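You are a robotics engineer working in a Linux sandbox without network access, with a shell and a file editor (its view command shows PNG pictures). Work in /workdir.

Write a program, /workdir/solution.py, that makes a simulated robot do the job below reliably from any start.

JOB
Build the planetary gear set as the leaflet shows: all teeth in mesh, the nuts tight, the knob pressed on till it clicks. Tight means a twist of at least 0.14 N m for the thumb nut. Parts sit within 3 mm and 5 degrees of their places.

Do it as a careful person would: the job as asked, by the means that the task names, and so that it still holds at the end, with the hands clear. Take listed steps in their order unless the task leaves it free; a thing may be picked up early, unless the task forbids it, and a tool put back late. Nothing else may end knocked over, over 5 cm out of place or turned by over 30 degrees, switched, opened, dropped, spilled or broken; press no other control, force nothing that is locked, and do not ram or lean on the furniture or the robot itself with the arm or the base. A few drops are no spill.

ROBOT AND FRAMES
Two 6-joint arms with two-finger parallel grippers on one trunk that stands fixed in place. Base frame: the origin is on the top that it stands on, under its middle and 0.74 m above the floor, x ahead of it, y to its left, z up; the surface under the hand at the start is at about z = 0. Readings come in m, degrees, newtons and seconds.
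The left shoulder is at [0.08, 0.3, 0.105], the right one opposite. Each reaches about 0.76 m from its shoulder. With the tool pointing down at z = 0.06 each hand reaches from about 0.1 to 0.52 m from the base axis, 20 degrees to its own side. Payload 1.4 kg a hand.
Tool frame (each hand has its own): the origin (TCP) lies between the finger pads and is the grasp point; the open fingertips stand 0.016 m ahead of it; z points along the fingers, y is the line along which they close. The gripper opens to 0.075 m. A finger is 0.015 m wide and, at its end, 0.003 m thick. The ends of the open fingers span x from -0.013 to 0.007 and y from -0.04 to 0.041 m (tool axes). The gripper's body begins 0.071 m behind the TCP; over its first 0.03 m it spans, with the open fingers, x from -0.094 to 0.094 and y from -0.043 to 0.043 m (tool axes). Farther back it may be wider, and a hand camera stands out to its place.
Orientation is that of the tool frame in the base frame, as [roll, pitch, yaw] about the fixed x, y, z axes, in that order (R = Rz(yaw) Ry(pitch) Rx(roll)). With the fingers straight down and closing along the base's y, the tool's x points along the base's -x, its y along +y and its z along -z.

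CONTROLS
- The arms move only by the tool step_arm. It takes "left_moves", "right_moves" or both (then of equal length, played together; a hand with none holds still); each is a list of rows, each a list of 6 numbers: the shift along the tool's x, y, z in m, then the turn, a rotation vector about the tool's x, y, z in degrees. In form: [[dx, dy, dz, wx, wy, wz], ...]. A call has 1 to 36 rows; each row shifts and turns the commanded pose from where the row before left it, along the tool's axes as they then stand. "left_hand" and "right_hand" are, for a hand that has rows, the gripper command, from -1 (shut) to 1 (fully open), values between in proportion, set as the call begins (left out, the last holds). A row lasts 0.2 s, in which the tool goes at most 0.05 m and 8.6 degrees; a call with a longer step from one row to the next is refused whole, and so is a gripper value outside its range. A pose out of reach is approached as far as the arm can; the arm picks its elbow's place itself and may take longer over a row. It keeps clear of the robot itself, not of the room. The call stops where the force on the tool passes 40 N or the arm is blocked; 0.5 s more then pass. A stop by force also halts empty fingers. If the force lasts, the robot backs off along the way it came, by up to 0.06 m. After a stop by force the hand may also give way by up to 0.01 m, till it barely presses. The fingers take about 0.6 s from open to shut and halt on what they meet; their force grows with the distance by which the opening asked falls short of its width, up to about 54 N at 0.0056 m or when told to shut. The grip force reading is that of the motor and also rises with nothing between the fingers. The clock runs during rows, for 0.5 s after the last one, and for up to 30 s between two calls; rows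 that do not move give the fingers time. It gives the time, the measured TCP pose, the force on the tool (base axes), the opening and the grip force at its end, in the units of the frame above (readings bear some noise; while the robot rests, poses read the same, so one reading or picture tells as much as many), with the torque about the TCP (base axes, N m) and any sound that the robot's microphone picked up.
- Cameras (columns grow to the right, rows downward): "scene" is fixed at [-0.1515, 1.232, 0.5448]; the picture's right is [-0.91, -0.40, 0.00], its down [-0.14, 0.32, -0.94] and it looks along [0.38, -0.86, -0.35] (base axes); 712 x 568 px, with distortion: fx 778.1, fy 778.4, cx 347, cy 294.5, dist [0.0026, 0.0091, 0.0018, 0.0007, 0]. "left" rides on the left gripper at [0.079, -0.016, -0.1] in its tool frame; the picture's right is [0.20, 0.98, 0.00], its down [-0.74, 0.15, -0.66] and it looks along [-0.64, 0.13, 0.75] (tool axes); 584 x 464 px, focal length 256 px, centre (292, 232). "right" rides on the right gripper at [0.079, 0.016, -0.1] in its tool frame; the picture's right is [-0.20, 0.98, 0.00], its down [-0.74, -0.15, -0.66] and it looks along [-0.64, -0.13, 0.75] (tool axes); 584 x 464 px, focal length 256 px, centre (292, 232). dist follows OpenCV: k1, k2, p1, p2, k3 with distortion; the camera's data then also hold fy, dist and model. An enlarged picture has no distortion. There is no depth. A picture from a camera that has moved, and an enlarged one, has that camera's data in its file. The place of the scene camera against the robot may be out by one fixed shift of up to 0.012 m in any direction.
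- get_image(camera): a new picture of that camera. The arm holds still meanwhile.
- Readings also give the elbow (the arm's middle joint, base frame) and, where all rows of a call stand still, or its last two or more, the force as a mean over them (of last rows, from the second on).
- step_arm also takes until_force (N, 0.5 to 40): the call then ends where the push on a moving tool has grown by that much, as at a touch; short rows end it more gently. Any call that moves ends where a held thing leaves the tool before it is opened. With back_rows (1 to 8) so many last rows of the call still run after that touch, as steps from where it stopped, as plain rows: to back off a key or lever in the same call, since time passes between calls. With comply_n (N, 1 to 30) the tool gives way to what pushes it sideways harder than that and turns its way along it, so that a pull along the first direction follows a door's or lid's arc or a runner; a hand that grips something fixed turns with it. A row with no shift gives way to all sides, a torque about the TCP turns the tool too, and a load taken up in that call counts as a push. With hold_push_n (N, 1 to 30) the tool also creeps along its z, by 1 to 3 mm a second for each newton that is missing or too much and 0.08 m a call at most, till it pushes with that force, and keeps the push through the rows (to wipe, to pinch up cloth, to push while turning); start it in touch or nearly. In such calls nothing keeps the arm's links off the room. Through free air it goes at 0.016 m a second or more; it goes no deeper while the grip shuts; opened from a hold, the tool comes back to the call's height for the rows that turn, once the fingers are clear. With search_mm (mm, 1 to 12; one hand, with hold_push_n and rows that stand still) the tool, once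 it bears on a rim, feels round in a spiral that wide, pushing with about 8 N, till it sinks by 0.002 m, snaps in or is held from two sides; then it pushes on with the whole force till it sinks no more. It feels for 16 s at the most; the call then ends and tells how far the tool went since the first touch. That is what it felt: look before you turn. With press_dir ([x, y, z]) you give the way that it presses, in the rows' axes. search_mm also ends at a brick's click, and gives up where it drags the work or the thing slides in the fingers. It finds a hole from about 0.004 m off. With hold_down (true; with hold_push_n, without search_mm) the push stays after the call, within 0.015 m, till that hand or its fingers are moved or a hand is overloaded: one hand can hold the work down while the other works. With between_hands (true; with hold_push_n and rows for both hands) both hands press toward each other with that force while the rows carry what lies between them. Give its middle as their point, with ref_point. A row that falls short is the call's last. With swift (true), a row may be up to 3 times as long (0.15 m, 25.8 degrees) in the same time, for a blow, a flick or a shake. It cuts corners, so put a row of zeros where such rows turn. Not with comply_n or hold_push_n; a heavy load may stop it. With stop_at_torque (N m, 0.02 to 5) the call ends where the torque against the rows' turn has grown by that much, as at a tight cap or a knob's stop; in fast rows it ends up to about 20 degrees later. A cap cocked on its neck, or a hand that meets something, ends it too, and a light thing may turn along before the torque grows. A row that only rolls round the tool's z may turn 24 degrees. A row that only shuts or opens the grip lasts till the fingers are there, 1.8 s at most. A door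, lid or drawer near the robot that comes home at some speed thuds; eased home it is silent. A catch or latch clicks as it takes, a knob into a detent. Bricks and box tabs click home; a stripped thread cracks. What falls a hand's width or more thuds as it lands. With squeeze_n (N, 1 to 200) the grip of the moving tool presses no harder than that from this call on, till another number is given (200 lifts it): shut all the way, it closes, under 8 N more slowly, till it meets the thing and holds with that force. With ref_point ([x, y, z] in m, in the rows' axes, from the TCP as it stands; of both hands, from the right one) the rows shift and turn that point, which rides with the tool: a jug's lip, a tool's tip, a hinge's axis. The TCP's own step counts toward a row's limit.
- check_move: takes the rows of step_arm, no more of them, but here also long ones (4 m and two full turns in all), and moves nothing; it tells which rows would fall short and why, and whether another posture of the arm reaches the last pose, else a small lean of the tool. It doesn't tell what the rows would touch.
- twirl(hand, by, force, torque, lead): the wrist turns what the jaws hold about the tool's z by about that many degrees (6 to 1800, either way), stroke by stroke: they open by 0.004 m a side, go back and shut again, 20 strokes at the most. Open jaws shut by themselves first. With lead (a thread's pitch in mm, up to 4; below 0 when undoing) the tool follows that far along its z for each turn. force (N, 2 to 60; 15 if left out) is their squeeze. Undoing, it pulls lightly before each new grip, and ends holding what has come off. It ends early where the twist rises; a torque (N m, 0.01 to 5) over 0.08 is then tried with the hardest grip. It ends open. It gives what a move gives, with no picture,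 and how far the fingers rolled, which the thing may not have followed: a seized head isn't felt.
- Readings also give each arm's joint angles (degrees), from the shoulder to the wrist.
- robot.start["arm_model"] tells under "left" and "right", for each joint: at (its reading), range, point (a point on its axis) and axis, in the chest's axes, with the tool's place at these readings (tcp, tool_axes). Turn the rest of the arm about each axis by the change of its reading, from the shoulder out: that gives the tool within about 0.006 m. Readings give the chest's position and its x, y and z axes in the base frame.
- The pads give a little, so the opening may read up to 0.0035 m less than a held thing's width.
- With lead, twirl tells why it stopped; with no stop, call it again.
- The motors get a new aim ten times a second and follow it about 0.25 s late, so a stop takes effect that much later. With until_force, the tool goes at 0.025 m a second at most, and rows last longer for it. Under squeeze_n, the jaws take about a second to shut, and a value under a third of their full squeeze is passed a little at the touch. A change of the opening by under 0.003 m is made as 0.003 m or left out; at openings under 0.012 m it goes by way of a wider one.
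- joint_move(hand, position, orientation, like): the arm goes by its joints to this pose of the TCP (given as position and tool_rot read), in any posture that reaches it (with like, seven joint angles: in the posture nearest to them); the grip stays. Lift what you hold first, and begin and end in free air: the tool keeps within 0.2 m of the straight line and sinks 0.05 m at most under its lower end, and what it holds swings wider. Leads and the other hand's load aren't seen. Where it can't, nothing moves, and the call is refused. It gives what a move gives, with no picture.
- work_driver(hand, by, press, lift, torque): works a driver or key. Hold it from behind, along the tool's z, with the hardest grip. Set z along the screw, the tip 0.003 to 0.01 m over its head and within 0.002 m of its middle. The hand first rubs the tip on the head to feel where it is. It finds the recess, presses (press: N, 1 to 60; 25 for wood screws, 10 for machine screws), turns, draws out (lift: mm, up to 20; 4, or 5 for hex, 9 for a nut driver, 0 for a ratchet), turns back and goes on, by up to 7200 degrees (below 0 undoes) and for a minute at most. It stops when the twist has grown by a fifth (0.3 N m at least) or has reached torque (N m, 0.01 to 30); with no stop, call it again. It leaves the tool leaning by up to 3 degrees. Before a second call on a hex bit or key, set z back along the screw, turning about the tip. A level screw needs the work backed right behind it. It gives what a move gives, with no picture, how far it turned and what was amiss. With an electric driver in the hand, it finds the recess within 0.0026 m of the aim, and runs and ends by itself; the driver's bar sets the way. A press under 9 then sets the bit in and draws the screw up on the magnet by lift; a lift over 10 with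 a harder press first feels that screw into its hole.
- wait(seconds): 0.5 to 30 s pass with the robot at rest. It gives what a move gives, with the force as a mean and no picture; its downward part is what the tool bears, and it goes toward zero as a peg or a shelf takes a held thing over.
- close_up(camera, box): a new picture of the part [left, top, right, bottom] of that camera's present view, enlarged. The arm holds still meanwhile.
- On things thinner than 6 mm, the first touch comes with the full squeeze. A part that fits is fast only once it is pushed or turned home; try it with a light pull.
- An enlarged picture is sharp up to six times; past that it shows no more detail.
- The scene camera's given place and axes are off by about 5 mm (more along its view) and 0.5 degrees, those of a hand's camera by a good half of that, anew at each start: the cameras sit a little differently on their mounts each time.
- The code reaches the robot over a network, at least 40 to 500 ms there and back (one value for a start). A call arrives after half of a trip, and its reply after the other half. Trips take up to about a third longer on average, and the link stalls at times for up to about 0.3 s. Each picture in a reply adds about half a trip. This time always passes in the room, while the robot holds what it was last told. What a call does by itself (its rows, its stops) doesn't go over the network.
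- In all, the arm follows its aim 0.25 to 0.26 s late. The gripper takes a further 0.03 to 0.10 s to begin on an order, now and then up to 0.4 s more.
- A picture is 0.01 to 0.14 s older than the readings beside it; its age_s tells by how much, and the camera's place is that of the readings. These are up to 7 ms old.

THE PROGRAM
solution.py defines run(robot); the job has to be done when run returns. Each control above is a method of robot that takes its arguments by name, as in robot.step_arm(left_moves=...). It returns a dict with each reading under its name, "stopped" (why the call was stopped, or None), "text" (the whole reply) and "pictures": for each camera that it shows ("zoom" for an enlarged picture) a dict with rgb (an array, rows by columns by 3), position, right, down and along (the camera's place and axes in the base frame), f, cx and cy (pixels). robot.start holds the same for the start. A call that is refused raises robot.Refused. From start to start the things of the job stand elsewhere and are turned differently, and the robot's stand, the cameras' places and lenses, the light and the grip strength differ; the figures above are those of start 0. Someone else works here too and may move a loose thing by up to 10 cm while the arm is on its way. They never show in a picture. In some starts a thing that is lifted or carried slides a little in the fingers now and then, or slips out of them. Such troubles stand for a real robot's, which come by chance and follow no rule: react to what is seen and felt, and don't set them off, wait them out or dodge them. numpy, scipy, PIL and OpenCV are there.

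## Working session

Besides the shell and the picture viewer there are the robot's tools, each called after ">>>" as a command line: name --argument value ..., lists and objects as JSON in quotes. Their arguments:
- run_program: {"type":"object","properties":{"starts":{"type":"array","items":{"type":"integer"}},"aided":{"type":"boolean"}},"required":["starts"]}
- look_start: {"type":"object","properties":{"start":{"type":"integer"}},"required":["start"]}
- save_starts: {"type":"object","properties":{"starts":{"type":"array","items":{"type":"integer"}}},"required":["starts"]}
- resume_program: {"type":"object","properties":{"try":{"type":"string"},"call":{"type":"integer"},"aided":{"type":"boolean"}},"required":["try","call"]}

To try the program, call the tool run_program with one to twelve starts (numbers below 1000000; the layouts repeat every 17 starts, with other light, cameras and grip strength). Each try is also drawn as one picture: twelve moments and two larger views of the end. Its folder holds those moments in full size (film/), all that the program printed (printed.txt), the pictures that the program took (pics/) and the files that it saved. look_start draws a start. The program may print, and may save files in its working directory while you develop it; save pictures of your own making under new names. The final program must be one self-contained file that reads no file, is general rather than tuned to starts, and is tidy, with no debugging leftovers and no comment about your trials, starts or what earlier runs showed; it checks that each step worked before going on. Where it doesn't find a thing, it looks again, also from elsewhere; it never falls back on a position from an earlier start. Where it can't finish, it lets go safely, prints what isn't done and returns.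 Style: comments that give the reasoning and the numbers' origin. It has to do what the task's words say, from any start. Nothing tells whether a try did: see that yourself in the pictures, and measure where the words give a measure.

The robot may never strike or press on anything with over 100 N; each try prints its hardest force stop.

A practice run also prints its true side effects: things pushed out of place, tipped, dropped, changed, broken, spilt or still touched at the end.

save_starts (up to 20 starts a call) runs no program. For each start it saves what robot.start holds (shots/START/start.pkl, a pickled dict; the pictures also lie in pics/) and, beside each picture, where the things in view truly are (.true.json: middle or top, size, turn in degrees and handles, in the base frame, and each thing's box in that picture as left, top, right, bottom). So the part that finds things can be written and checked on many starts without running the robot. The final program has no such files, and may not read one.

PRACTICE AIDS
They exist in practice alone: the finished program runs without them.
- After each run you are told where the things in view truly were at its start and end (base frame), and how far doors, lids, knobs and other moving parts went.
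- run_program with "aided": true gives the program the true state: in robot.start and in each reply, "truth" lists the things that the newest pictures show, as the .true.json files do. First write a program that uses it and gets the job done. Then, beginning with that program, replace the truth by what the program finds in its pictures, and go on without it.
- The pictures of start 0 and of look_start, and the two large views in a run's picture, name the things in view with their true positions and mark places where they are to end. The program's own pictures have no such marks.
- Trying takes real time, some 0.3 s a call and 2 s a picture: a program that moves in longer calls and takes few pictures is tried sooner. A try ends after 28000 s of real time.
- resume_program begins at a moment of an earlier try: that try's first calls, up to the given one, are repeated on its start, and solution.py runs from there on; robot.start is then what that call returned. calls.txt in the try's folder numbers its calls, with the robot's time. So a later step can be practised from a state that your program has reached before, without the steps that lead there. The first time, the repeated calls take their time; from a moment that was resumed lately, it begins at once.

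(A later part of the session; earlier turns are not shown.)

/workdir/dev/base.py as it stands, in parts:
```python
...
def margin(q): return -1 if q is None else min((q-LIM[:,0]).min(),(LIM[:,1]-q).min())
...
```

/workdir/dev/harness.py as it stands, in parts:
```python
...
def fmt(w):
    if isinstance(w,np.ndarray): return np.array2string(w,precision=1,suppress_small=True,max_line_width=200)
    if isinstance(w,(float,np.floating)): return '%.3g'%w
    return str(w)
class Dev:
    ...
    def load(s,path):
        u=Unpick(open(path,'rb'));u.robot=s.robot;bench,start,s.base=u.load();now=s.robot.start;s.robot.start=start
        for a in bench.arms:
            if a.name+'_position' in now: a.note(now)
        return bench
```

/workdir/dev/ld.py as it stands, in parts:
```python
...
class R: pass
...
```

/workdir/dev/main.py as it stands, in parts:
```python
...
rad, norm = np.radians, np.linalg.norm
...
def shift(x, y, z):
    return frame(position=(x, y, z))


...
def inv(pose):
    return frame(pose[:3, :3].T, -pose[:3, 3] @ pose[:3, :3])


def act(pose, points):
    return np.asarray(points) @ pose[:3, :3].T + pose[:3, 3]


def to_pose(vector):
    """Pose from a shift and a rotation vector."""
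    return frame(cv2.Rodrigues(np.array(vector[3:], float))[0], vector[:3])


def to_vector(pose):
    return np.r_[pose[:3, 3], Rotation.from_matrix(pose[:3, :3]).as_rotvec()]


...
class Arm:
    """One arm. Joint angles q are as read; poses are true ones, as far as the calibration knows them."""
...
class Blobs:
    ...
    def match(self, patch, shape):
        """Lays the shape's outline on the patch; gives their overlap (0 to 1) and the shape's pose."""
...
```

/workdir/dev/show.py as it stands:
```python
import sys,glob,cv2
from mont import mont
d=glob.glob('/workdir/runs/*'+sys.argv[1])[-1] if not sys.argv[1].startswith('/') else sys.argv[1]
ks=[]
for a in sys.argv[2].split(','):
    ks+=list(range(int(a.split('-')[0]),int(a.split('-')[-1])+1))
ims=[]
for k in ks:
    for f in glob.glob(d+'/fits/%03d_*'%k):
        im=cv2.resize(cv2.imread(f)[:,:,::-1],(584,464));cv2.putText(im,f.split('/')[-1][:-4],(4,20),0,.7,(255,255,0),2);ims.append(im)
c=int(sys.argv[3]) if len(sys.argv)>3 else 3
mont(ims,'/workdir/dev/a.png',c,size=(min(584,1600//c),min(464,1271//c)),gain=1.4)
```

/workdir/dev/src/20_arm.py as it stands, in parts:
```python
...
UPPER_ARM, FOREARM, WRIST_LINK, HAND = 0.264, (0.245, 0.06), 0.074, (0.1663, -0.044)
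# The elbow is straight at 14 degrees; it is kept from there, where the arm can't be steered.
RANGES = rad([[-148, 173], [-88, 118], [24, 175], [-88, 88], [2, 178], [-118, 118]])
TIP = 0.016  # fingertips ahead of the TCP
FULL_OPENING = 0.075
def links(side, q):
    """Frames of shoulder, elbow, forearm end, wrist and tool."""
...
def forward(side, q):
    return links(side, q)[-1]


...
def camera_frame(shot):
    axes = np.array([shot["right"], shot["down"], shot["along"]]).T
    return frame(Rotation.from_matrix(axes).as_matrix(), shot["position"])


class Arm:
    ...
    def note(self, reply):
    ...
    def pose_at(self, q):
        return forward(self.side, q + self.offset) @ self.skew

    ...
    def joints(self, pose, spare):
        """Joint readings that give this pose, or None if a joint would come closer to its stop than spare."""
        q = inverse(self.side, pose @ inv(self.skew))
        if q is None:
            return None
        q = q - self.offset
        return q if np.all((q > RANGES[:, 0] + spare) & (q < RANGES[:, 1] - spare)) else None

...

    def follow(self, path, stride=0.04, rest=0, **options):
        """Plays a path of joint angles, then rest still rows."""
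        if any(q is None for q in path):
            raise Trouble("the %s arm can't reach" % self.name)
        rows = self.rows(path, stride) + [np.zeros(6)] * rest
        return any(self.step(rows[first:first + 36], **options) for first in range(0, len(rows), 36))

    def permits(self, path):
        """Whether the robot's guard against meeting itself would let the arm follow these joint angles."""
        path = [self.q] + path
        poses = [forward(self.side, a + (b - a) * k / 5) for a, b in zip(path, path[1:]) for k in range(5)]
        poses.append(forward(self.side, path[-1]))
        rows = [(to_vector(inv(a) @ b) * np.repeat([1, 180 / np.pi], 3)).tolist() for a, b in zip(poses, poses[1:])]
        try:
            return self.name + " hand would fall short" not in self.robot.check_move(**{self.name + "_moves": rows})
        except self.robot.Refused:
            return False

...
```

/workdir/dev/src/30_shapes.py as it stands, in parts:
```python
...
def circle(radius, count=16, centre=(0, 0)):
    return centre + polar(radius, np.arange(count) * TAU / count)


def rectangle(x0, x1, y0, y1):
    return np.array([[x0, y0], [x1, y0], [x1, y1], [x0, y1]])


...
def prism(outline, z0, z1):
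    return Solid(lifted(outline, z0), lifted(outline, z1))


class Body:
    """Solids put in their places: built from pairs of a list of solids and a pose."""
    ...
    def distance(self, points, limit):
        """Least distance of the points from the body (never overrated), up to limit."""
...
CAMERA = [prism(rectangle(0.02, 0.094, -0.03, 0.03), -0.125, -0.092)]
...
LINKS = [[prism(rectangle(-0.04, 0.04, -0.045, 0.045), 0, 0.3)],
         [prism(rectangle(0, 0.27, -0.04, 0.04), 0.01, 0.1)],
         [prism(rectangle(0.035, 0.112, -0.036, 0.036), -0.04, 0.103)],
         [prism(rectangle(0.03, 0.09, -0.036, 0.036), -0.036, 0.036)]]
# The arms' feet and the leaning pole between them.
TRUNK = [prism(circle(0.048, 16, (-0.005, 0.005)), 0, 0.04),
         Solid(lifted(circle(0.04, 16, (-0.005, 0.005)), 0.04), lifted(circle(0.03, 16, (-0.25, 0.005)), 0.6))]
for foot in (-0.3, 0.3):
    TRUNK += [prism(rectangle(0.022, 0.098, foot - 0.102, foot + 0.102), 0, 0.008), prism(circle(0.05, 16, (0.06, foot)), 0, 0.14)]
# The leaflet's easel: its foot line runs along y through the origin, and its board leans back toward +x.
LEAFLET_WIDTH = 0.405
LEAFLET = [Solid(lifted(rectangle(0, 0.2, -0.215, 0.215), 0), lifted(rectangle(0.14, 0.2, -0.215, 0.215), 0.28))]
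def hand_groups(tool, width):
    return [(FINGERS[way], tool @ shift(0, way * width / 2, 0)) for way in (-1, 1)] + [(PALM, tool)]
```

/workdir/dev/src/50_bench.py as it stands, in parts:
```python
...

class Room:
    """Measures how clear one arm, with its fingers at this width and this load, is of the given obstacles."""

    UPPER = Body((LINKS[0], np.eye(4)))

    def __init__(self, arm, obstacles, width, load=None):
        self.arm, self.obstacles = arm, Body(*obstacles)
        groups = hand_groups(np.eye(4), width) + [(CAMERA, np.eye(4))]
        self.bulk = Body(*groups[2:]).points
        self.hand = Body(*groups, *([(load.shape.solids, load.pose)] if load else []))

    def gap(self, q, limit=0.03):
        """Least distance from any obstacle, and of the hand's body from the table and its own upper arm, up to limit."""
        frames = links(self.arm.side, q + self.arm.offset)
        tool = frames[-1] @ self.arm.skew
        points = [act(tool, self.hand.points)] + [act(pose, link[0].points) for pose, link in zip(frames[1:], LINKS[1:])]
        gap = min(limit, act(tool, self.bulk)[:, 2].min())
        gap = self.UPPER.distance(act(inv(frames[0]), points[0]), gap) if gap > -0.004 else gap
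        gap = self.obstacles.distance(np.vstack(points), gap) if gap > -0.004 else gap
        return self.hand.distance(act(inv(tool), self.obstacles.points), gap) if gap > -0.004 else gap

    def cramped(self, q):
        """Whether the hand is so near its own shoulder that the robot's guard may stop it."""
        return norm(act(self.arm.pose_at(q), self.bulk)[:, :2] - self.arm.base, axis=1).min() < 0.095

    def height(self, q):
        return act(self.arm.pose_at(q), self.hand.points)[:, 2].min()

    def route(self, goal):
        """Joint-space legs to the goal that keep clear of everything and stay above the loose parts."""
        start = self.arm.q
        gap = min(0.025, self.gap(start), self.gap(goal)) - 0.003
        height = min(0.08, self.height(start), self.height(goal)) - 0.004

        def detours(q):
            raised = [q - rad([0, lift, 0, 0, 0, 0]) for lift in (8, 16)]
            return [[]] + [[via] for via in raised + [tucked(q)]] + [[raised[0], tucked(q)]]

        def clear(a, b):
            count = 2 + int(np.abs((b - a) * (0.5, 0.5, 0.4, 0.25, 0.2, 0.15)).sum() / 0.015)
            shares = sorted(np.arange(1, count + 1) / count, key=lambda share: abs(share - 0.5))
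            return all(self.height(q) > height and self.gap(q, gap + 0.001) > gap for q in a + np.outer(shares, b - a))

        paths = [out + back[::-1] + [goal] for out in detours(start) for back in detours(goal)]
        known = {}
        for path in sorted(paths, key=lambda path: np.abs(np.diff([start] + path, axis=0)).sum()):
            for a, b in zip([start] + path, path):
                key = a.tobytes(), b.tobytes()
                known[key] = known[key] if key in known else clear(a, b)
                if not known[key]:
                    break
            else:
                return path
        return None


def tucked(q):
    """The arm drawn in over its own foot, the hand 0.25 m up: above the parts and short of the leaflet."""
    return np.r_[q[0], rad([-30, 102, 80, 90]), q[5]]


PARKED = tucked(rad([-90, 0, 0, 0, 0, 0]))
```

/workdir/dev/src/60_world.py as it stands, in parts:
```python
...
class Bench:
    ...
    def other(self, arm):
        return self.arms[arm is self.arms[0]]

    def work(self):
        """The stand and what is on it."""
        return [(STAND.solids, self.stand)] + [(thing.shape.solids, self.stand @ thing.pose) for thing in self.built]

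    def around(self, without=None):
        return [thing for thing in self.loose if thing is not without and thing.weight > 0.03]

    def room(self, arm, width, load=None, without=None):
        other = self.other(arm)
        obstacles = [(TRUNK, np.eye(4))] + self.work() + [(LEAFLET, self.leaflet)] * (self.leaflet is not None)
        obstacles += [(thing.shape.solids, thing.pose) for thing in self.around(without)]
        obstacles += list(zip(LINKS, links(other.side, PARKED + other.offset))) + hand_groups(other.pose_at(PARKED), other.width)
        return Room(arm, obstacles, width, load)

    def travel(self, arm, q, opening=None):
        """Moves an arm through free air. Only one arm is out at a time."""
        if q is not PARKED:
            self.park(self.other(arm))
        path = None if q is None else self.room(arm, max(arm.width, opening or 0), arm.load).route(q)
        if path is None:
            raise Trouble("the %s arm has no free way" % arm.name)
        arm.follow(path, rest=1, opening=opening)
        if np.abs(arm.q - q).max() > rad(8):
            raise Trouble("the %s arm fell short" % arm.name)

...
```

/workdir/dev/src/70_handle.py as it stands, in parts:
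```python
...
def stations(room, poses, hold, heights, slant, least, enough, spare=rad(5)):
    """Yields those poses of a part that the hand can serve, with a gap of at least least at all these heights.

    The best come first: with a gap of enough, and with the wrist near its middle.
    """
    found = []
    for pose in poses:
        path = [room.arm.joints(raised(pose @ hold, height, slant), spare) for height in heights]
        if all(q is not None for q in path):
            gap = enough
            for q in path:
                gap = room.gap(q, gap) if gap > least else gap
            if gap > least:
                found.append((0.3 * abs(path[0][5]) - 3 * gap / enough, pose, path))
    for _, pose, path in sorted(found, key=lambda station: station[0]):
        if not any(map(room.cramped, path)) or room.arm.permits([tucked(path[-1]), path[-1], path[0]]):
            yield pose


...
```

```bash
cd /workdir/dev; cat rec.py ld.py fake.py; grep -n -A14 '==== pick ring' ../runs/027_start30/log.txt | head -30 | cut -c1-200; python show.py 027_start29 171-176
```

```text
import pickle, cv2, numpy as np, glob
def pack(r):
    r=dict(r);r['pictures']={k:{**p,'rgb':cv2.imencode('.png',p['rgb'],[cv2.IMWRITE_PNG_COMPRESSION,1])[1]} for k,p in (r.get('pictures') or {}).items()};return r
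def unpack(r):
    r=dict(r);r['pictures']={k:{**p,'rgb':cv2.imdecode(p['rgb'],1)} for k,p in r['pictures'].items()};return r
class Recorder:
    def __init__(s,robot):
        s.robot=robot;s.start=robot.start;s.Refused=robot.Refused;s.f=open('rec.pkl','wb');s.n=0;s.log('start',{},robot.start);s.last=robot.start
    def log(s,name,k,r):
        pickle.dump((name,k,pack(r) if isinstance(r,dict) else r),s.f);s.f.flush()
    def mark(s,**k): s.log('mark',k,None)
    def __getattr__(s,name):
        def call(**k):
            try: r=getattr(s.robot,name)(**k)
            except s.Refused as e: s.log(name,k,'refused '+str(e));raise
            s.n+=1;s.log(name,k,r);s.last=r;return r
        return call
def load(d):
    f=open(d+'/rec.pkl','rb')
    while True:
        try: yield pickle.load(f)
        except (EOFError,pickle.UnpicklingError): return
def runs(n): return sorted(glob.glob(f'/workdir/runs/{n:03d}_*'),key=lambda d:int(d.split('start')[-1]))
from harness import *
from rec import *
from main import *
class R: pass
def bench(path):
    u=Unpick(open(path,'rb'));u.robot=R();b,start,n=u.load();u.robot.start=start;return b
if __name__=='__main__':
  b=bench('/workdir/runs/018_start14/state158.pkl');a=b.arms[0];n=0
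  for name,k,r in load('/workdir/runs/018_start14'):
    if name in('mark','start'): continue
    n+=1
    if n in(155,173,174,175,197):
        a.note(r);T=inv(a.pose)@b.stand
        print(n,a.width,'posts tops in tool',[(act(T,[*p,POST_TOP])*1e3).round().tolist() for p in POSTS],'F',a.pose[:3,:3].T@a.force,'T',a.pose[:3,:3].T@a.torque)
"""Kinematic dry run of the planner on the saved layouts (no vision, no contact)."""
import sys,pickle,time,types,traceback
import numpy as np
import main
from main import *
from rec import load,unpack
LAY=pickle.load(open('layouts.pkl','rb'))
START=unpack(next(load('/workdir/runs/019_start7'))[2])
class Robot:
    start=START;Refused=type('Refused',(Exception,),{})
def dry(s,verbose=False,jitter=0):
    L=LAY[s];b=Bench(Robot());stats=dict(calls=0,rows=0);events=[];rng=np.random.default_rng(jitter)
    def LOG(*w,**k):
        if str(w[0]).startswith('====') or w[0]=='TROUBLE': events.append(' '.join(np.array2string(x.round()) if isinstance(x,np.ndarray) else '%.2f'%x if isinstance(x,float) else str(x) for x in w))
    main.LOG=LOG
    def step(self,rows,opening=None,expected=None,**o):
        stats['calls']+=1;stats['rows']+=len(rows);p=forward(self.side,self.q)
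        for r in rows:
            p=p@to_pose(np.r_[r[:3],rad(r[3:])]);q=inverse(self.side,p);assert q is not None
        self.q=q;self.force=np.zeros(3);self.torque=np.zeros(3)
        if opening is not None:
            self.width=opening
            if opening==0:
                near=[t for t in b.loose+[Thing(t.shape,b.stand@t.pose) for t in b.built if t.shape is NUT] if norm(t.place-self.pose[:2,3])<t.shape.radius+.005 and abs(self.pose[2,3]-t.pose[2,3]-GRIPS[t.shape].height)<.024]
                if near and not state['rake']: self.width=GRIPS[near[0].shape].width-.002
        if expected=='torque':
            state['nut']+=1
            return state['nut']%4==0
        if expected=='force': self.heard='snap'
        return False
    state=dict(nut=0,rake=False)
    Arm.step=step
    def permits(self,path):
        stats['checks']=stats.get('checks',0)+1;room=Room(self,[(TRUNK,np.eye(4))],.038);return all(room.gap(q)>.008 for q in path)
    Arm.permits=permits
    def sink(self,d): self.glide(shift(0,0,-min(d,.012 if d in(.03,) else d))@self.pose)
    Arm.sink=sink
    main.sight=lambda *a:None;main.inspect=lambda *a:None;main.twist=lambda *a:True
    def see(bench,arm,shape,pose,margin=0):
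        if shape is NUT and state['nut']%4==3: pose=standing(*pose[:2,3],NUT_SEAT)
        return types.SimpleNamespace(quality=1,pose=pose)
    main.see_on_stand=see
    Bench.view_stand=lambda self,arm:self.stand
    main.overview=lambda arm:None;main.wood_tint=lambda p:None
    def notice(self,pics):
        self.table.layers=L['table'].copy()
        for t in originals:
            if not any(norm(t-u.place)<.01 for u in self.loose):
                m=norm(self.table.points[...,:2]-t,axis=2)<.08
                self.table.layers[m,1]=self.table.layers[m,0]
        for t in self.loose: t.votes={t.shape:1}
    Bench.notice=notice
    def survey(self):
        self.stand,self.leaflet=L['stand'],L['leaflet'];self.table.layers=L['table'].copy()
        for n,p in L['things']:
            if jitter: p=shift(*rng.uniform(-.005,.005,2),0)@p@turn(2,rng.uniform(0,TAU))
            t=Thing([x for x in PARTS if x.name==n][0],p);t.votes={t.shape:1};self.loose.append(t);originals.append(t.place.copy())
        self.arms.sort(key=lambda arm: norm(arm.base - self.stand[:2, 3]))
        for a in self.arms:
            a.q=PARKED.copy()
            if jitter: a.offset=rng.normal(0,rad(1.5),6)
    if not hasattr(Room,'route0'): Room.route0=Room.route
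    def route(self,goal):
        r=Room.route0(self,goal)
        if r is None: events.append('NO ROUTE %s -> %s gaps %.0f %.0f heights %.0f %.0f'%(np.degrees(self.arm.q).round(),np.degrees(goal).round(),self.gap(self.arm.q)*1e3,self.gap(goal)*1e3,self.height(self.arm.q)*1e3,self.height(goal)*1e3))
        return r
    Room.route=route
    originals=[];survey(b);t0=time.time();res='OK'
    import io,contextlib
    with contextlib.redirect_stdout(io.StringIO()):
      try:
        for st in STEPS: build(b,*st)
        withdraw(b)
      except Trouble as e: res='FAILED at %s: %s'%(st[0].name,e)
      except Exception: res=traceback.format_exc()
    print('==',s,b.builder.name,'r %.2f'%norm(b.builder.base-b.stand[:2,3]),res,stats,'%.0fs'%(time.time()-t0),flush=True)
    for i,e in enumerate(events):
        plain=e.startswith('==== pick') and not (i+1<len(events) and events[i+1].startswith('==== put'))
        if verbose or not plain: print('    ',e)
if __name__=='__main__':
    for s in (eval(sys.argv[1])): dry(s,'-v' in sys.argv,int(sys.argv[2]) if len(sys.argv)>2 and sys.argv[2].isdigit() else 0)
240:484 ==== pick ring gear right [ 734.9 -352.7] r 0.677 tilt 45
241-486 sight ring gear [ 1.8 -1.7  3.7] z 3.71 q0.96 n333 #106
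242-488 sight ring gear [-3.6 -2.5 -1.5] z 2.18 q0.13 n286 #107
243-490 TROUBLE the right arm fell short
244-595 things [('knob', [333, -28], 11.7), ('long ', [505, -134], 6.5), ('thumb', [547, -459], 5.2), ('thumb', [508, -541], 3.47), ('long ', [522, -420], 3.26), ('long ', [609, -199], 2.95), ('thumb'
245-595 ==== rake ring gear [ 732.4 -352.6] 0.06 [45.  0.] 1
246-597 sight ring gear [ 0.9 -0.2  2.6] z 2.6 q0.99 n348 #108
247-599 sight ring gear [ 0.3  1.1 -0.2] z 2.41 q0.98 n316 #109
248-602   sink 1.68 owed 1.68 [ 0.5 -0.1  1. ]
249-603   sink 0.317 owed 3 [0.  0.1 0.9]
250-604 raked [-53.7   6.7   2. ] [0.8 0.8 0.1]
251-608 look #110
252-611 look #111
253-611 things [('knob', [333, -28], 11.7), ('long ', [505, -134], 6.5), ('thumb', [547, -459], 5.28), ('thumb', [508, -541], 4.12), ('long ', [522, -420], 3.26), ('long ', [609, -199], 2.95), ('thumb
254-664 things [('knob', [333, -28], 14.01), ('long ', [505, -134], 8.23), ('thumb', [547, -459], 6.73), ('thumb', [508, -541], 5.43), ('long ', [522, -420], 4.03), ('long ', [610, -199], 3.56), ('thu
255:664 ==== pick ring gear right [ 683. -349.] r 0.625 tilt 40
256-666 sight ring gear [-17.2   0.8 -28. ] z -28 q0.99 n268 #112
257-668 sight ring gear [-2.5 -2.6  1.5] z -26.5 q0.02 n299 #113
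258-672 look #114
259-675 look #115
260-675 things [('knob', [333, -28], 14.01), ('long ', [505, -134], 8.23), ('thumb', [547, -459], 8.02), ('thumb', [508, -541], 6.11), ('long ', [522, -419], 5.63), ('long ', [610, -199], 3.56), ('thu
261-675 TROUBLE no ring gear where it was seen
262-678 look #116
263-678 things [('knob', [333, -28], 14.01), ('long ', [505, -134], 8.23), ('thumb', [547, -459], 8.2), ('thumb', [508, -541], 6.73), ('long ', [522, -419], 5.63), ('long ', [610, -199], 3.74), ('thum
264-681 look #117
265-681 things [('knob', [333, -28], 14.01), ('long ', [505, -134], 9.03), ('thumb', [547, -459], 8.28), ('thumb', [508, -541], 6.73), ('long ', [522, -419], 5.63), ('long ', [610, -199], 4.11), ('thu
266-684 look #118
267-684 things [('knob', [333, -28], 14.01), ('long ', [505, -134], 9.81), ('thumb', [547, -459], 8.28), ('thumb', [508, -541], 6.73), ('long ', [522, -419], 5.63), ('long ', [610, -199], 4.11), ('thu
268-687 look #119
269-687 things [('knob', [333, -28], 14.01), ('long ', [505, -134], 9.81), ('thumb', [547, -459], 8.92), ('thumb', [508, -541], 6.73), ('long ', [522, -419], 5.72), ('long ', [610, -199], 4.11), ('thu
```

View /workdir/dev/a.png

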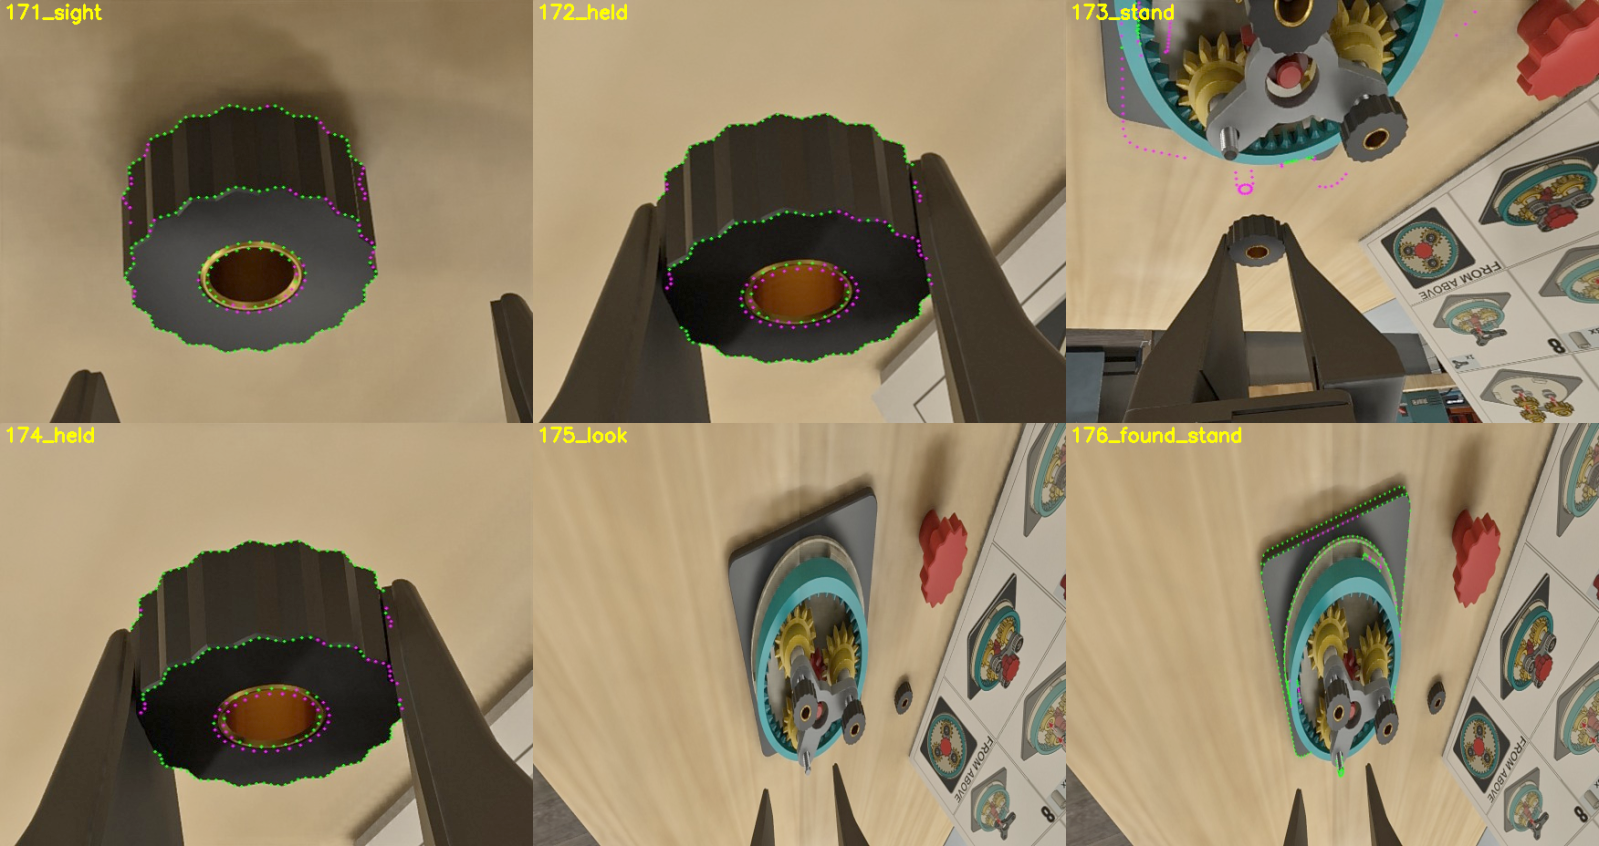

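```bash
cd /workdir/dev; cat > drift.py <<'E'
from ld import *
import glob
out=[]
for d in sorted(glob.glob('/workdir/runs/'+sys.argv[1]+'_*')):
    n=0;last={};prev=None;arms=None
    for name,k,r in load(d):
        if name=='start':
            R_=R();R_.start=r;arms={s:Arm(R_,s) for s in('left','right')};continue
        if name=='mark' or isinstance(r,str): continue
        n+=1
        if name=='step_arm':
            s='left' if 'left_moves' in k else 'right';a=arms[s];p=forward(a.side,a.q)
            for row in k[s+'_moves']: p=p@to_pose(np.r_[row[:3],rad(row[3:])])
            t0=a.reply['t'];a.note(r);last[s]=(p,len(k[s+'_moves']),r['t'],k[s+'_moves']);prev=s
        if name in('close_up','get_image') and k['camera'] in last:
            a=arms[k['camera']];shot=list(r['pictures'].values())[0]
            T=camera_frame(shot)@inv(a.given_mount);P=forward(a.side,a.q)
            dr=norm(T[:3,3]-P[:3,3])*1e3;miss=norm(last[a.name][0][:3,3]-P[:3,3])*1e3
            out.append(dr)
            if dr>float(sys.argv[2]): print(d[-7:],n,'drift %.1f miss at end %.1f miss now %.1f'%(dr,miss,norm(last[a.name][0][:3,3]-T[:3,3])*1e3),'rows',last[a.name][1],'elbow %.0f'%np.degrees(a.q[2]),'age',shot.get('age_s'),[x for x in r if x!='pictures'][:4])
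print(np.percentile(out,[50,90,99,99.9]),len(out))
E
python drift.py 027 2.0 | tail -40
```

```text
start18 242 drift 2.2 miss at end 1.8 miss now 3.1 rows 4 elbow 103 age 0.03 ['stopped', 'text', '2.00 times; it has an f, cx and cy of its own', 'truth']
start18 243 drift 2.2 miss at end 1.8 miss now 3.2 rows 4 elbow 103 age 0.027 ['stopped', 'text', '2.00 times; it has an f, cx and cy of its own', 'truth']
start18 471 drift 3.4 miss at end 7.1 miss now 3.9 rows 5 elbow 35 age 0.039 ['stopped', 'text', '2.05 times; it has an f, cx and cy of its own', 'truth']
start18 641 drift 2.5 miss at end 4.2 miss now 1.7 rows 26 elbow 38 age 0.056 ['stopped', 'text', '1.75 times; it has an f, cx and cy of its own', 'truth']
start19 611 drift 2.1 miss at end 2.5 miss now 1.9 rows 20 elbow 85 age 0.032 ['stopped', 'text', '2.00 times; it has an f, cx and cy of its own', 'truth']
start22 472 drift 3.8 miss at end 2.3 miss now 2.2 rows 24 elbow 38 age 0.031 ['stopped', 'text', '1.60 times; it has an f, cx and cy of its own', 'truth']
start22 647 drift 2.6 miss at end 3.2 miss now 4.9 rows 7 elbow 59 age 0.034 ['stopped', 'text', '2.00 times; it has an f, cx and cy of its own', 'truth']
start22 648 drift 2.7 miss at end 3.2 miss now 5.0 rows 7 elbow 59 age 0.017 ['stopped', 'text', '2.00 times; it has an f, cx and cy of its own', 'truth']
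start23 610 drift 2.3 miss at end 0.7 miss now 2.7 rows 4 elbow 102 age 0.104 ['stopped', 'text', '2.00 times; it has an f, cx and cy of its own', 'truth']
start23 611 drift 2.1 miss at end 0.7 miss now 2.6 rows 4 elbow 102 age 0.089 ['stopped', 'text', '2.00 times; it has an f, cx and cy of its own', 'truth']
start25 120 drift 2.0 miss at end 1.1 miss now 2.2 rows 11 elbow 99 age 0.048 ['stopped', 'text', '1.91 times; it has an f, cx and cy of its own', 'truth']
start25 124 drift 2.1 miss at end 0.5 miss now 2.5 rows 11 elbow 96 age 0.04 ['stopped', 'text', '1.90 times; it has an f, cx and cy of its own', 'truth']
start25 193 drift 3.0 miss at end 5.0 miss now 5.8 rows 5 elbow 56 age 0.026 ['stopped', 'text', '6.02 times; it has an f, cx and cy of its own', 'truth']
start25 421 drift 2.0 miss at end 0.8 miss now 2.0 rows 4 elbow 102 age 0.037 ['stopped', 'text', '2.00 times; it has an f, cx and cy of its own', 'truth']
start25 422 drift 2.0 miss at end 0.8 miss now 2.0 rows 4 elbow 102 age 0.051 ['stopped', 'text', '2.00 times; it has an f, cx and cy of its own', 'truth']
start25 424 drift 2.0 miss at end 1.0 miss now 2.2 rows 4 elbow 102 age 0.055 ['stopped', 'text', '2.00 times; it has an f, cx and cy of its own', 'truth']
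start25 425 drift 2.0 miss at end 1.0 miss now 2.2 rows 4 elbow 102 age 0.036 ['stopped', 'text', '2.00 times; it has an f, cx and cy of its own', 'truth']
start25 448 drift 2.2 miss at end 1.5 miss now 2.6 rows 4 elbow 102 age 0.057 ['stopped', 'text', '2.00 times; it has an f, cx and cy of its own', 'truth']
start25 449 drift 2.2 miss at end 1.5 miss now 2.6 rows 4 elbow 102 age 0.051 ['stopped', 'text', '2.00 times; it has an f, cx and cy of its own', 'truth']
start27 139 drift 2.2 miss at end 3.6 miss now 3.2 rows 6 elbow 38 age 0.039 ['stopped', 'text', '2.12 times; it has an f, cx and cy of its own', 'truth']
start27 715 drift 2.5 miss at end 2.5 miss now 3.8 rows 22 elbow 50 age 0.04 ['stopped', 'text', '5.31 times; it has an f, cx and cy of its own', 'truth']
start28 79 drift 2.1 miss at end 1.1 miss now 1.5 rows 4 elbow 102 age 0.019 ['stopped', 'text', '2.00 times; it has an f, cx and cy of its own', 'truth']
start28 80 drift 2.1 miss at end 1.1 miss now 1.5 rows 4 elbow 102 age 0.033 ['stopped', 'text', '2.00 times; it has an f, cx and cy of its own', 'truth']
start28 127 drift 2.9 miss at end 4.4 miss now 4.7 rows 33 elbow 78 age 0.018 ['stopped', 'text', '1.72 times; it has an f, cx and cy of its own', 'truth']
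start28 129 drift 2.1 miss at end 1.9 miss now 3.6 rows 4 elbow 62 age 0.019 ['stopped', 'text', '1.87 times; it has an f, cx and cy of its own', 'truth']
start28 131 drift 2.2 miss at end 2.8 miss now 1.0 rows 8 elbow 64 age 0.027 ['stopped', 'text', '2.36 times; it has an f, cx and cy of its own', 'truth']
start29 98 drift 2.0 miss at end 1.8 miss now 0.7 rows 4 elbow 102 age 0.022 ['stopped', 'text', '2.00 times; it has an f, cx and cy of its own', 'truth']
start29 409 drift 2.1 miss at end 4.7 miss now 6.2 rows 9 elbow 70 age 0.015 ['stopped', 'text', '4.11 times; it has an f, cx and cy of its own', 'truth']
start30 420 drift 2.1 miss at end 1.2 miss now 1.2 rows 5 elbow 39 age 0.042 ['stopped', 'text', '2.05 times; it has an f, cx and cy of its own', 'truth']
start30 483 drift 2.0 miss at end 2.8 miss now 1.2 rows 4 elbow 102 age 0.053 ['stopped', 'text', '2.00 times; it has an f, cx and cy of its own', 'truth']
start30 488 drift 12.4 miss at end 28.4 miss now 16.7 rows 4 elbow 23 age 0.049 ['stopped', 'text', '1.92 times; it has an f, cx and cy of its own', 'truth']
start30 541 drift 2.1 miss at end 2.6 miss now 1.8 rows 4 elbow 102 age 0.031 ['stopped', 'text', '2.00 times; it has an f, cx and cy of its own', 'truth']
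start30 542 drift 2.1 miss at end 2.6 miss now 1.8 rows 4 elbow 102 age 0.049 ['stopped', 'text', '2.00 times; it has an f, cx and cy of its own', 'truth']
start30 599 drift 2.0 miss at end 2.0 miss now 2.9 rows 5 elbow 76 age 0.034 ['stopped', 'text', '1.89 times; it has an f, cx and cy of its own', 'truth']
start30 666 drift 5.2 miss at end 2.6 miss now 3.1 rows 24 elbow 25 age 0.025 ['stopped', 'text', '1.67 times; it has an f, cx and cy of its own', 'truth']
start30 668 drift 8.0 miss at end 45.4 miss now 37.7 rows 6 elbow 58 age 0.029 ['stopped', 'text', '1.82 times; it has an f, cx and cy of its own', 'truth']
start31 79 drift 2.1 miss at end 1.6 miss now 2.4 rows 4 elbow 102 age 0.102 ['stopped', 'text', '2.00 times; it has an f, cx and cy of its own', 'truth']
start31 80 drift 2.2 miss at end 1.6 miss now 2.5 rows 4 elbow 102 age 0.112 ['stopped', 'text', '2.00 times; it has an f, cx and cy of its own', 'truth']
[0.677 1.314 1.925 3.082] 4720
```

```bash
cd /workdir/dev; cat > peek.py <<'E'
from ld import *
import glob
d=glob.glob('/workdir/runs/*'+sys.argv[1])[-1];lo,hi=int(sys.argv[2]),int(sys.argv[3]);n=0;want=sys.argv[4:] 
for name,k,r in load(d):
    if name=='start':
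        R_=R();R_.start=r;arms={s:Arm(R_,s) for s in('left','right')} if 'left' in r['pictures'] else None;continue
    if name=='mark' or isinstance(r,str): continue
    n+=1
    if n>hi: break
    if name=='step_arm':
        s='left' if 'left_moves' in k else 'right';a=arms[s];p=forward(a.side,a.q)
        for row in k[s+'_moves']: p=p@to_pose(np.r_[row[:3],rad(row[3:])])
        a.note(r)
        if n>=lo: print(n,s,'t',r['t'],'rows',len(k[s+'_moves']),'pos',fmt(forward(a.side,a.q)[:3,3]*1e3),'miss',fmt((forward(a.side,a.q)-p)[:3,3]*1e3),'q',fmt(np.degrees(a.q).round()),'F',fmt(a.force),'w %.1f'%(a.width*1e3),r['stopped'] or '',r.get('heard') or '')
    elif n>=lo:
        tr=r.get('truth') or [];tr=tr if isinstance(tr,list) else [x for v in tr.values() for x in (v if isinstance(v,list) else [v])]
        print(n,name,[{kk:vv for kk,vv in t.items() if kk not in('size','box','handles')} for t in tr if isinstance(t,dict) and any(w in str(t.get('name',t)) for w in want)])
E
python peek.py 027_start29 765 793 stand; python peek.py 027_start30 662 670 ring
```

```text
765 right t 914.9 rows 3 pos [ 396.1 -280.1   85.9] miss [-1.8  0.7 -2.5] q [ 3. 21. 89. 67. 90. -2.] F [ 0.7 -0.1  1.1] w 31.4  
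766 right t 915.9 rows 2 pos [ 397.  -280.1   95.3] miss [ 1.   0.  -3.6] q [ 3. 21. 86. 69. 90. -2.] F [-0.6  0.6 -1. ] w 31.4  
767 close_up [{'name': 'gear stand', 'centre': [0.431, -0.287, 0.038], 'yaw': -40.0, 'tilt': 0, 'foot_top_z': [0.0, 0.076]}]
768 close_up [{'name': 'gear stand', 'centre': [0.431, -0.287, 0.038], 'yaw': -40.0, 'tilt': 0, 'foot_top_z': [0.0, 0.076]}]
769 right t 919.8 rows 9 pos [ 582.3 -224.4   81.5] miss [-0.3 -0.5  2.1] q [ 9. 54. 37. 68. 97. 17.] F [-5.9 -0.6 -2.5] w 38.4  
770 close_up [{'name': 'gear stand', 'centre': [0.431, -0.287, 0.038], 'yaw': -40.0, 'tilt': 0, 'foot_top_z': [0.0, 0.076]}]
771 right t 921.5 rows 4 pos [ 597.8 -224.4   46.8] miss [2.1 1.7 5. ] q [ 9. 56. 41. 61. 97. 17.] F [-8.9 -1.8 -1.9] w 38.4  
772 close_up [{'name': 'gear stand', 'centre': [0.431, -0.287, 0.038], 'yaw': -40.0, 'tilt': 0, 'foot_top_z': [0.0, 0.076]}]
773 right t 923.0 rows 3 pos [ 596.5 -230.5   23.1] miss [-1.1 -1.4 -3. ] q [ 8. 56. 45. 57. 97. 16.] F [2.5 1.6 2.9] w 38.4  
774 right t 924.0 rows 2 pos [ 599.2 -229.1   28.4] miss [ 1.6 -0.   2.3] q [ 8. 57. 43. 58. 97. 16.] F [-6.2 -0.9 -1. ] w 38.4  
775 right t 925.0 rows 2 pos [ 598.  -229.    23.3] miss [ 0.4  0.1 -2.8] q [ 8. 57. 44. 57. 97. 16.] F [2.3 0.1 1. ] w 38.4  
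776 right t 926.0 rows 2 pos [ 597.  -229.3   25. ] miss [-0.6 -0.2 -1.1] q [ 8. 57. 44. 58. 97. 16.] F [-1.5  0.  -0.3] w 38.4  
777 right t 927.4 rows 3 pos [ 596.9 -229.5   24.7] miss [-0.1 -0.2 -0.3] q [ 8. 56. 45. 57. 97. 16.] F [3.3 0.6 0.7] w 24.2  
778 right t 929.0 rows 5 pos [ 585.6 -227.6   74.8] miss [-1.7 -0.2 -4.8] q [ 9. 56. 33. 70. 97. 16.] F [ 2.4  0.8 -0.5] w 24.2  
779 close_up [{'name': 'gear stand', 'centre': [0.431, -0.287, 0.038], 'yaw': -40.0, 'tilt': 0, 'foot_top_z': [0.0, 0.076]}]
780 right t 931.7 rows 7 pos [ 447.5 -321.3  117.5] miss [5.9 1.4 6.3] q [-3. 12. 94. 49. 92.  4.] F [3.5 0.9 2.1] w 24.2  
781 close_up [{'name': 'gear stand', 'centre': [0.431, -0.287, 0.038], 'yaw': -40.0, 'tilt': 0, 'foot_top_z': [0.0, 0.076]}]
782 right t 934.2 rows 7 pos [ 583.8 -226.2   72.6] miss [-5.8  1.  -5.7] q [ 9. 55. 37. 67. 97. 16.] F [-9.1 -2.  -2.6] w 24.2  
783 close_up [{'name': 'gear stand', 'centre': [0.431, -0.287, 0.038], 'yaw': -40.0, 'tilt': 0, 'foot_top_z': [0.0, 0.076]}]
784 right t 935.9 rows 4 pos [ 596.8 -227.6   37.9] miss [-0.4  1.1  2.5] q [ 9. 56. 42. 60. 97. 17.] F [-0.3 -0.4  1.2] w 24.2  
785 right t 937.6 rows 5 pos [ 596.2 -228.3   24.5] miss [-0.7 -0.7 -1.4] q [ 8. 56. 45. 57. 97. 17.] F [4.3 0.8 2.9] w 24.2  
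786 right t 939.2 rows 5 pos [ 595.9 -228.4   23.5] miss [-0.4 -0.1 11. ] q [ 8. 55. 48. 55. 97. 17.] F [2.8 0.7 4.7] w 24.2  
787 right t 940.4 rows 3 pos [ 595.9 -228.8   23.6] miss [ 0.  -0.4 -3.7] q [ 8. 55. 48. 55. 97. 17.] F [-4.9 -0.5 -0.7] w 24.2  
788 right t 942.0 rows 3 pos [ 596.8 -228.4   23.8] miss [0.9 0.4 0.2] q [ 8. 54. 49. 54. 97. 16.] F [1.9 0.4 1.8] w 38.2  
789 right t 943.6 rows 5 pos [ 588.9 -227.8   75.9] miss [ 2.1 -1.4 -2.9] q [ 9. 54. 38. 65. 97. 17.] F [-4.7  0.  -1.2] w 38.2  
790 right t 946.4 rows 9 pos [ 331.4 -250.7  193.2] miss [-3.7 -1.  -3. ] q [ 11. -13. 101.  67. 101.  42.] F [1.4 0.3 1.3] w 38.2  
791 close_up [{'name': 'gear stand', 'centre': [0.431, -0.287, 0.038], 'yaw': -40.0, 'tilt': 0, 'foot_top_z': [0.0, 0.076]}]
792 close_up [{'name': 'gear stand', 'centre': [0.431, -0.287, 0.038], 'yaw': -40.0, 'tilt': 0, 'foot_top_z': [0.0, 0.076]}]
793 right t 952.1 rows 14 pos [ 592.4 -244.2   82.8] miss [2.2 1.9 2.7] q [  2.  51.  42.  67.  65. -59.] F [-2.7  1.3 -1. ] w 38.2  
662 close_up [{'name': 'sealed bearing', 'centre': [0.407, -0.309, 0.025], 'yaw': 82.0, 'tilt': 0, 'foot_top_z': [0.022, 0.029]}, {'name': 'sealed bearing', 'centre': [0.468, -0.293, 0.025], 'yaw': -7.0, 'tilt': 0, 'foot_top_z': [0.022, 0.029]}, {'name': 'ring gear', 'centre': [0.664, -0.37, 0.009], 'yaw': 107.0, 'tilt': 0, 'foot_top_z': [0.0, 0.017]}, {'name': 'sealed bearing', 'centre': [0.451, -0.353, 0.025], 'yaw': -26.0, 'tilt': 0, 'foot_top_z': [0.022, 0.029]}]
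663 close_up [{'name': 'sealed bearing', 'centre': [0.407, -0.309, 0.025], 'yaw': 82.0, 'tilt': 0, 'foot_top_z': [0.022, 0.029]}, {'name': 'sealed bearing', 'centre': [0.468, -0.293, 0.025], 'yaw': -7.0, 'tilt': 0, 'foot_top_z': [0.022, 0.029]}, {'name': 'ring gear', 'centre': [0.664, -0.37, 0.009], 'yaw': 107.0, 'tilt': 0, 'foot_top_z': [0.0, 0.017]}, {'name': 'sealed bearing', 'centre': [0.451, -0.353, 0.025], 'yaw': -26.0, 'tilt': 0, 'foot_top_z': [0.022, 0.029]}]
664 right t 862.8 rows 8 pos [  61.7 -475.5  232.2] miss [ 1.7  0.9 -1.4] q [-90. -30. 102.  80.  90.   0.] F [ 1.1 -0.1  1.3] w 0.0  
665 right t 871.1 rows 24 pos [ 599.6 -379.6   65.9] miss [-1.3 -0.1 -2.3] q [ -2.  63.  25.  75. 124.  54.] F [7.1 0.4 1.5] w 25.2  
666 close_up [{'name': 'sealed bearing', 'centre': [0.407, -0.309, 0.025], 'yaw': 82.0, 'tilt': 0, 'foot_top_z': [0.022, 0.029]}, {'name': 'sealed bearing', 'centre': [0.468, -0.293, 0.025], 'yaw': -7.0, 'tilt': 0, 'foot_top_z': [0.022, 0.029]}, {'name': 'ring gear', 'centre': [0.664, -0.37, 0.009], 'yaw': 107.0, 'tilt': 0, 'foot_top_z': [0.0, 0.017]}, {'name': 'sealed bearing', 'centre': [0.451, -0.353, 0.025], 'yaw': -26.0, 'tilt': 0, 'foot_top_z': [0.022, 0.029]}]
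667 right t 873.7 rows 6 pos [ 601.7 -388.    48. ] miss [13.3 -0.2 43.4] q [ -3.  48.  58.  48. 124.  53.] F [-8.8  3.1  7.9] w 24.8  
668 close_up [{'name': 'sealed bearing', 'centre': [0.407, -0.309, 0.025], 'yaw': 82.0, 'tilt': 0, 'foot_top_z': [0.022, 0.029]}, {'name': 'sealed bearing', 'centre': [0.468, -0.293, 0.025], 'yaw': -7.0, 'tilt': 0, 'foot_top_z': [0.022, 0.029]}, {'name': 'ring gear', 'centre': [0.664, -0.37, 0.009], 'yaw': 107.0, 'tilt': 0, 'foot_top_z': [0.0, 0.017]}, {'name': 'sealed bearing', 'centre': [0.451, -0.353, 0.025], 'yaw': -26.0, 'tilt': 0, 'foot_top_z': [0.022, 0.029]}]
669 right t 875.6 rows 4 pos [ 594.7 -391.2   50.5] miss [ -7.3  -3.2 -40.9] q [ -3.  54.  47.  60. 124.  53.] F [-2.2  0.4 -0.9] w 25.2  
670 right t 878.7 rows 10 pos [ 515.9 -381.1  177. ] miss [-0.2 -2.3 -1.8] q [-17.  32.  54.  69.  75.  13.] F [ 3.3 -0.9  0.7] w 25.2  
```

```bash
cd /workdir/runs; python3 - <<'E'
import glob,re,numpy as np
for f in sorted(glob.glob('02[5-7]_*/log.txt')):
    prev=''
    for l in open(f):
        m=re.match(r'(\d+) held (.*?) \[(.*?)\] lean (\S+)',l)
        if m:
            v=np.array(m.group(3).split(),float);first='closed' in prev
            if np.linalg.norm(v)>(4.5 if first else 1.2) or float(m.group(4))>5: print(f[:12],'first' if first else 'later',l.strip()[:150])
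        prev=l
E
```

```text
025_start15/ later 481 held ring gear [ 0.1  1.  -1.2] lean 0.307 slid 0.368 [-3.  -0.1 -3.8] 1.44 q0.21 n329 #106
025_start15/ later 501 held ring gear [-1.3  0.2 -1.2] lean 1.66 slid 0.316 [-1.6  0.2 -1.4] 1.37 q0.33 n327 #110
025_start3/l later 414 held ring gear [-1.8 -1.1  0.7] lean 4.34 slid 0.516 [-3.6 -0.  -0.8] 4.06 q0.44 n307 #104
025_start4/l later 688 held ring gear [-1.6 -0.9 -1.1] lean 2.35 slid 0.394 [-2.7  0.4 -0.1] 3.17 q0.37 n316 #127
027_start30/ later 901 held ring gear [-1.8 -0.3 -2. ] lean 1.52 slid 0.842 [ 1.3  0.1 -1.5] 8.01 q0.23 n314 #173
027_start30/ later 935 held ring gear [ 2.   0.2 -0.5] lean 0.698 slid 0.813 [ 2.   0.2 -0.5] 0.71 q0.81 n327 #181
027_start31/ later 497 held ring gear [-1.7  0.2  0.2] lean 0.336 slid 0.944 [-1.7  0.2  0.2] 0.334 q0.94 n301 #106
```

```bash
cd /workdir/dev; python - <<'E'
import re
def sub(f,a,b,n=1):
    s=open('src/'+f).read();assert s.count(a)>=1,(f,a);assert n!=1 or s.count(a)==1,(f,a,s.count(a));open('src/'+f,'w').write(s.replace(a,b))
# elbow margin
sub('20_arm.py','''# The elbow is straight at 14 degrees; it is kept from there, where the arm can't be steered.
RANGES = rad([[-148, 173], [-88, 118], [24, 175], [-88, 88], [2, 178], [-118, 118]])
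''','''# The elbow is straight at 14 degrees. Near there a millimetre of reach swings it by degrees, so it gets a wider margin.
RANGES = rad([[-148, 173], [-88, 118], [26, 175], [-88, 88], [2, 178], [-118, 118]])
MARGINS = np.array([1, 1, 2.5, 1, 1, 1])
''')
sub('20_arm.py','(q > RANGES[:, 0] + spare)','(q > RANGES[:, 0] + spare * MARGINS)')
sub('20_arm.py','def follow(self, path, stride=0.04,','def follow(self, path, stride=0.035,')
# own body
sub('30_shapes.py','''for foot in (-0.3, 0.3):
    TRUNK += [prism(rectangle(0.022, 0.098, foot - 0.102, foot + 0.102), 0, 0.008), prism(circle(0.05, 16, (0.06, foot)), 0, 0.14)]
''','''TRUNK += [prism(rectangle(0.022, 0.098, foot - 0.102, foot + 0.102), 0, 0.008) for foot in (-0.3, 0.3)]
FOOT = [prism(circle(0.045), 0, 0.14)]
''')
sub('30_shapes.py',"# The arms' feet and the leaning pole between them.","# The leaning pole between the arms, the plates that they stand on, and the motor on each plate.")
s=open('src/50_bench.py').read();i=s.index('class Room:');j=s.index('    def height(self, q):')
s=s[:i]+'''class Room:
    """Measures how clear one arm, with its fingers at this width and this load, is of the given obstacles.

    The robot's own guard keeps its links and hands apart, but knows nothing of the load.
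    """

    UPPER = Body((LINKS[0], np.eye(4)))

    def __init__(self, arm, things, robot, width, load=None):
        self.arm, self.obstacles, self.robot = arm, Body(*things, *robot), Body(*robot)
        groups = hand_groups(np.eye(4), width) + [(CAMERA, np.eye(4))]
        carried = [(load.shape.solids, load.pose)] if load else []
        self.hand, self.ends, self.bulk = Body(*groups, *carried), Body(*groups[:2], *carried).points, Body(*groups[2:]).points
        self.foot = Body((FOOT, shift(*arm.base, 0)))

    def posed(self, q):
        """The upper arm's frame, the tool's frame, and points all over the arm from its elbow on."""
        frames = links(self.arm.side, q + self.arm.offset)
        tool = frames[-1] @ self.arm.skew
        points = [act(tool, self.hand.points)] + [act(pose, link[0].points) for pose, link in zip(frames[1:], LINKS[1:])]
        return frames[0], tool, np.vstack(points)

    def gap(self, q, limit=0.03):
        """Least distance, up to limit: from any obstacle, of the hand's body from the table, of its ends from its own arm."""
        upper, tool, points = self.posed(q)
        gap = min(limit, act(tool, self.bulk)[:, 2].min())
        for body, near in ((self.foot, act(tool, self.ends)), (self.UPPER, act(inv(upper) @ tool, self.ends)),
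                           (self.obstacles, points), (self.hand, act(inv(tool), self.obstacles.points))):
            gap = body.distance(near, gap) if gap > -0.004 else gap
        return gap

    def allows(self, path):
        """Whether the guard would let the arm follow these joint angles. It is asked only near the robot itself."""
        for a, b in zip(path, path[1:]):
            for upper, tool, points in (self.posed(q) for q in np.linspace(a, b, 4)):
                bulk = act(tool, self.bulk)
                if min(self.foot.distance(bulk, 1), self.UPPER.distance(act(inv(upper), bulk), 1), self.robot.distance(points, 1)) < 0.04:
                    return self.arm.permits(path)
        return True

'''+s[j:]
s=s.replace('self.foot.distance(bulk, 1), self.UPPER.distance(act(inv(upper), bulk), 1), self.robot.distance(points, 1)) < 0.04:','self.foot.distance(bulk, 0.05), self.UPPER.distance(act(inv(upper), bulk), 0.03) + 0.02,\n                       self.robot.distance(points, 0.05)) < 0.04:')
s=s.replace('''            else:
                return path
        return None
''','''            else:
                if self.allows([start] + path):
                    return path
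        return None
''')
open('src/50_bench.py','w').write(s)
sub('20_arm.py','''        path = [self.q] + path
        poses = [forward(self.side, a + (b - a) * k / 5) for a, b in zip(path, path[1:]) for k in range(5)]
        poses.append(forward(self.side, path[-1]))
''','''        legs = [np.linspace(a, b, 6)[1:] for a, b in zip([self.q] + path, path) if a is not b]
        poses = [forward(self.side, q) for q in np.vstack([self.q] + legs)]
''')
sub('60_world.py','''        obstacles = [(TRUNK, np.eye(4))] + self.work() + [(LEAFLET, self.leaflet)] * (self.leaflet is not None)
        obstacles += [(thing.shape.solids, thing.pose) for thing in self.around(without)]
        obstacles += list(zip(LINKS, links(other.side, PARKED + other.offset))) + hand_groups(other.pose_at(PARKED), other.width)
        return Room(arm, obstacles, width, load)
''','''        things = self.work() + [(LEAFLET, self.leaflet)] * (self.leaflet is not None)
        things += [(thing.shape.solids, thing.pose) for thing in self.around(without)]
        robot = [(TRUNK, np.eye(4)), (FOOT, shift(*other.base, 0))] + list(zip(LINKS, links(other.side, PARKED + other.offset)))
        return Room(arm, things, robot + hand_groups(other.pose_at(PARKED), other.width), width, load)
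''')
sub('60_world.py','''        arm.follow(path, rest=1, opening=opening)
        if np.abs(arm.q - q).max() > rad(8):
''','''        arm.follow(path, rest=2, opening=opening)
        if (np.abs(to_vector(inv(arm.pose_at(q)) @ arm.pose)) > [0.03] * 3 + [rad(8)] * 3).any():
''')
sub('70_handle.py','''        if not any(map(room.cramped, path)) or room.arm.permits([tucked(path[-1]), path[-1], path[0]]):
''','''        if room.allows([tucked(path[-1]), path[-1], path[0]]):
''')
sub('70_handle.py',"The best come first: with a gap of enough, and with the wrist near its middle.","The best come first: with a gap of enough, the wrist near its middle and the elbow bent.")
sub('70_handle.py',"0.3 * abs(path[0][5]) - 3 * gap / enough,","0.3 * abs(path[0][5]) - 1.5 * min(path[-1][2], rad(55)) - 3 * gap / enough,")
E
cat build.sh; cat fake.py | grep -n permits; sed -n '/^def photograph/,/^def overview/p' src/40_vision.py
```

```text
cat /workdir/dev/src/*.py > /workdir/dev/main.py
33:    def permits(self,path):
35:    Arm.permits=permits
def photograph(arm, points=None):
    """The hand camera's view, enlarged round these points (by 6 at most, past which it gains no detail)."""
    if points is None:
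        return Picture(arm, arm.robot.get_image(camera=arm.name)["pictures"][arm.name])
    whole = Picture(arm, arm.robot.start["pictures"][arm.name])
    pixels = np.clip(whole.pixels(act(inv(arm.camera), points)), 0, whole.size)
    half = whole.size / 2 * np.clip((np.ptp(pixels, axis=0) / whole.size).max(), 1 / 6, 0.99)
    middle = np.clip((pixels.min(0) + pixels.max(0)) / 2, half, whole.size - half)
    box = np.r_[middle - half, middle + half].astype(int).tolist()
    return Picture(arm, arm.robot.close_up(camera=arm.name, box=box)["pictures"]["zoom"])


def overview(arm):
```

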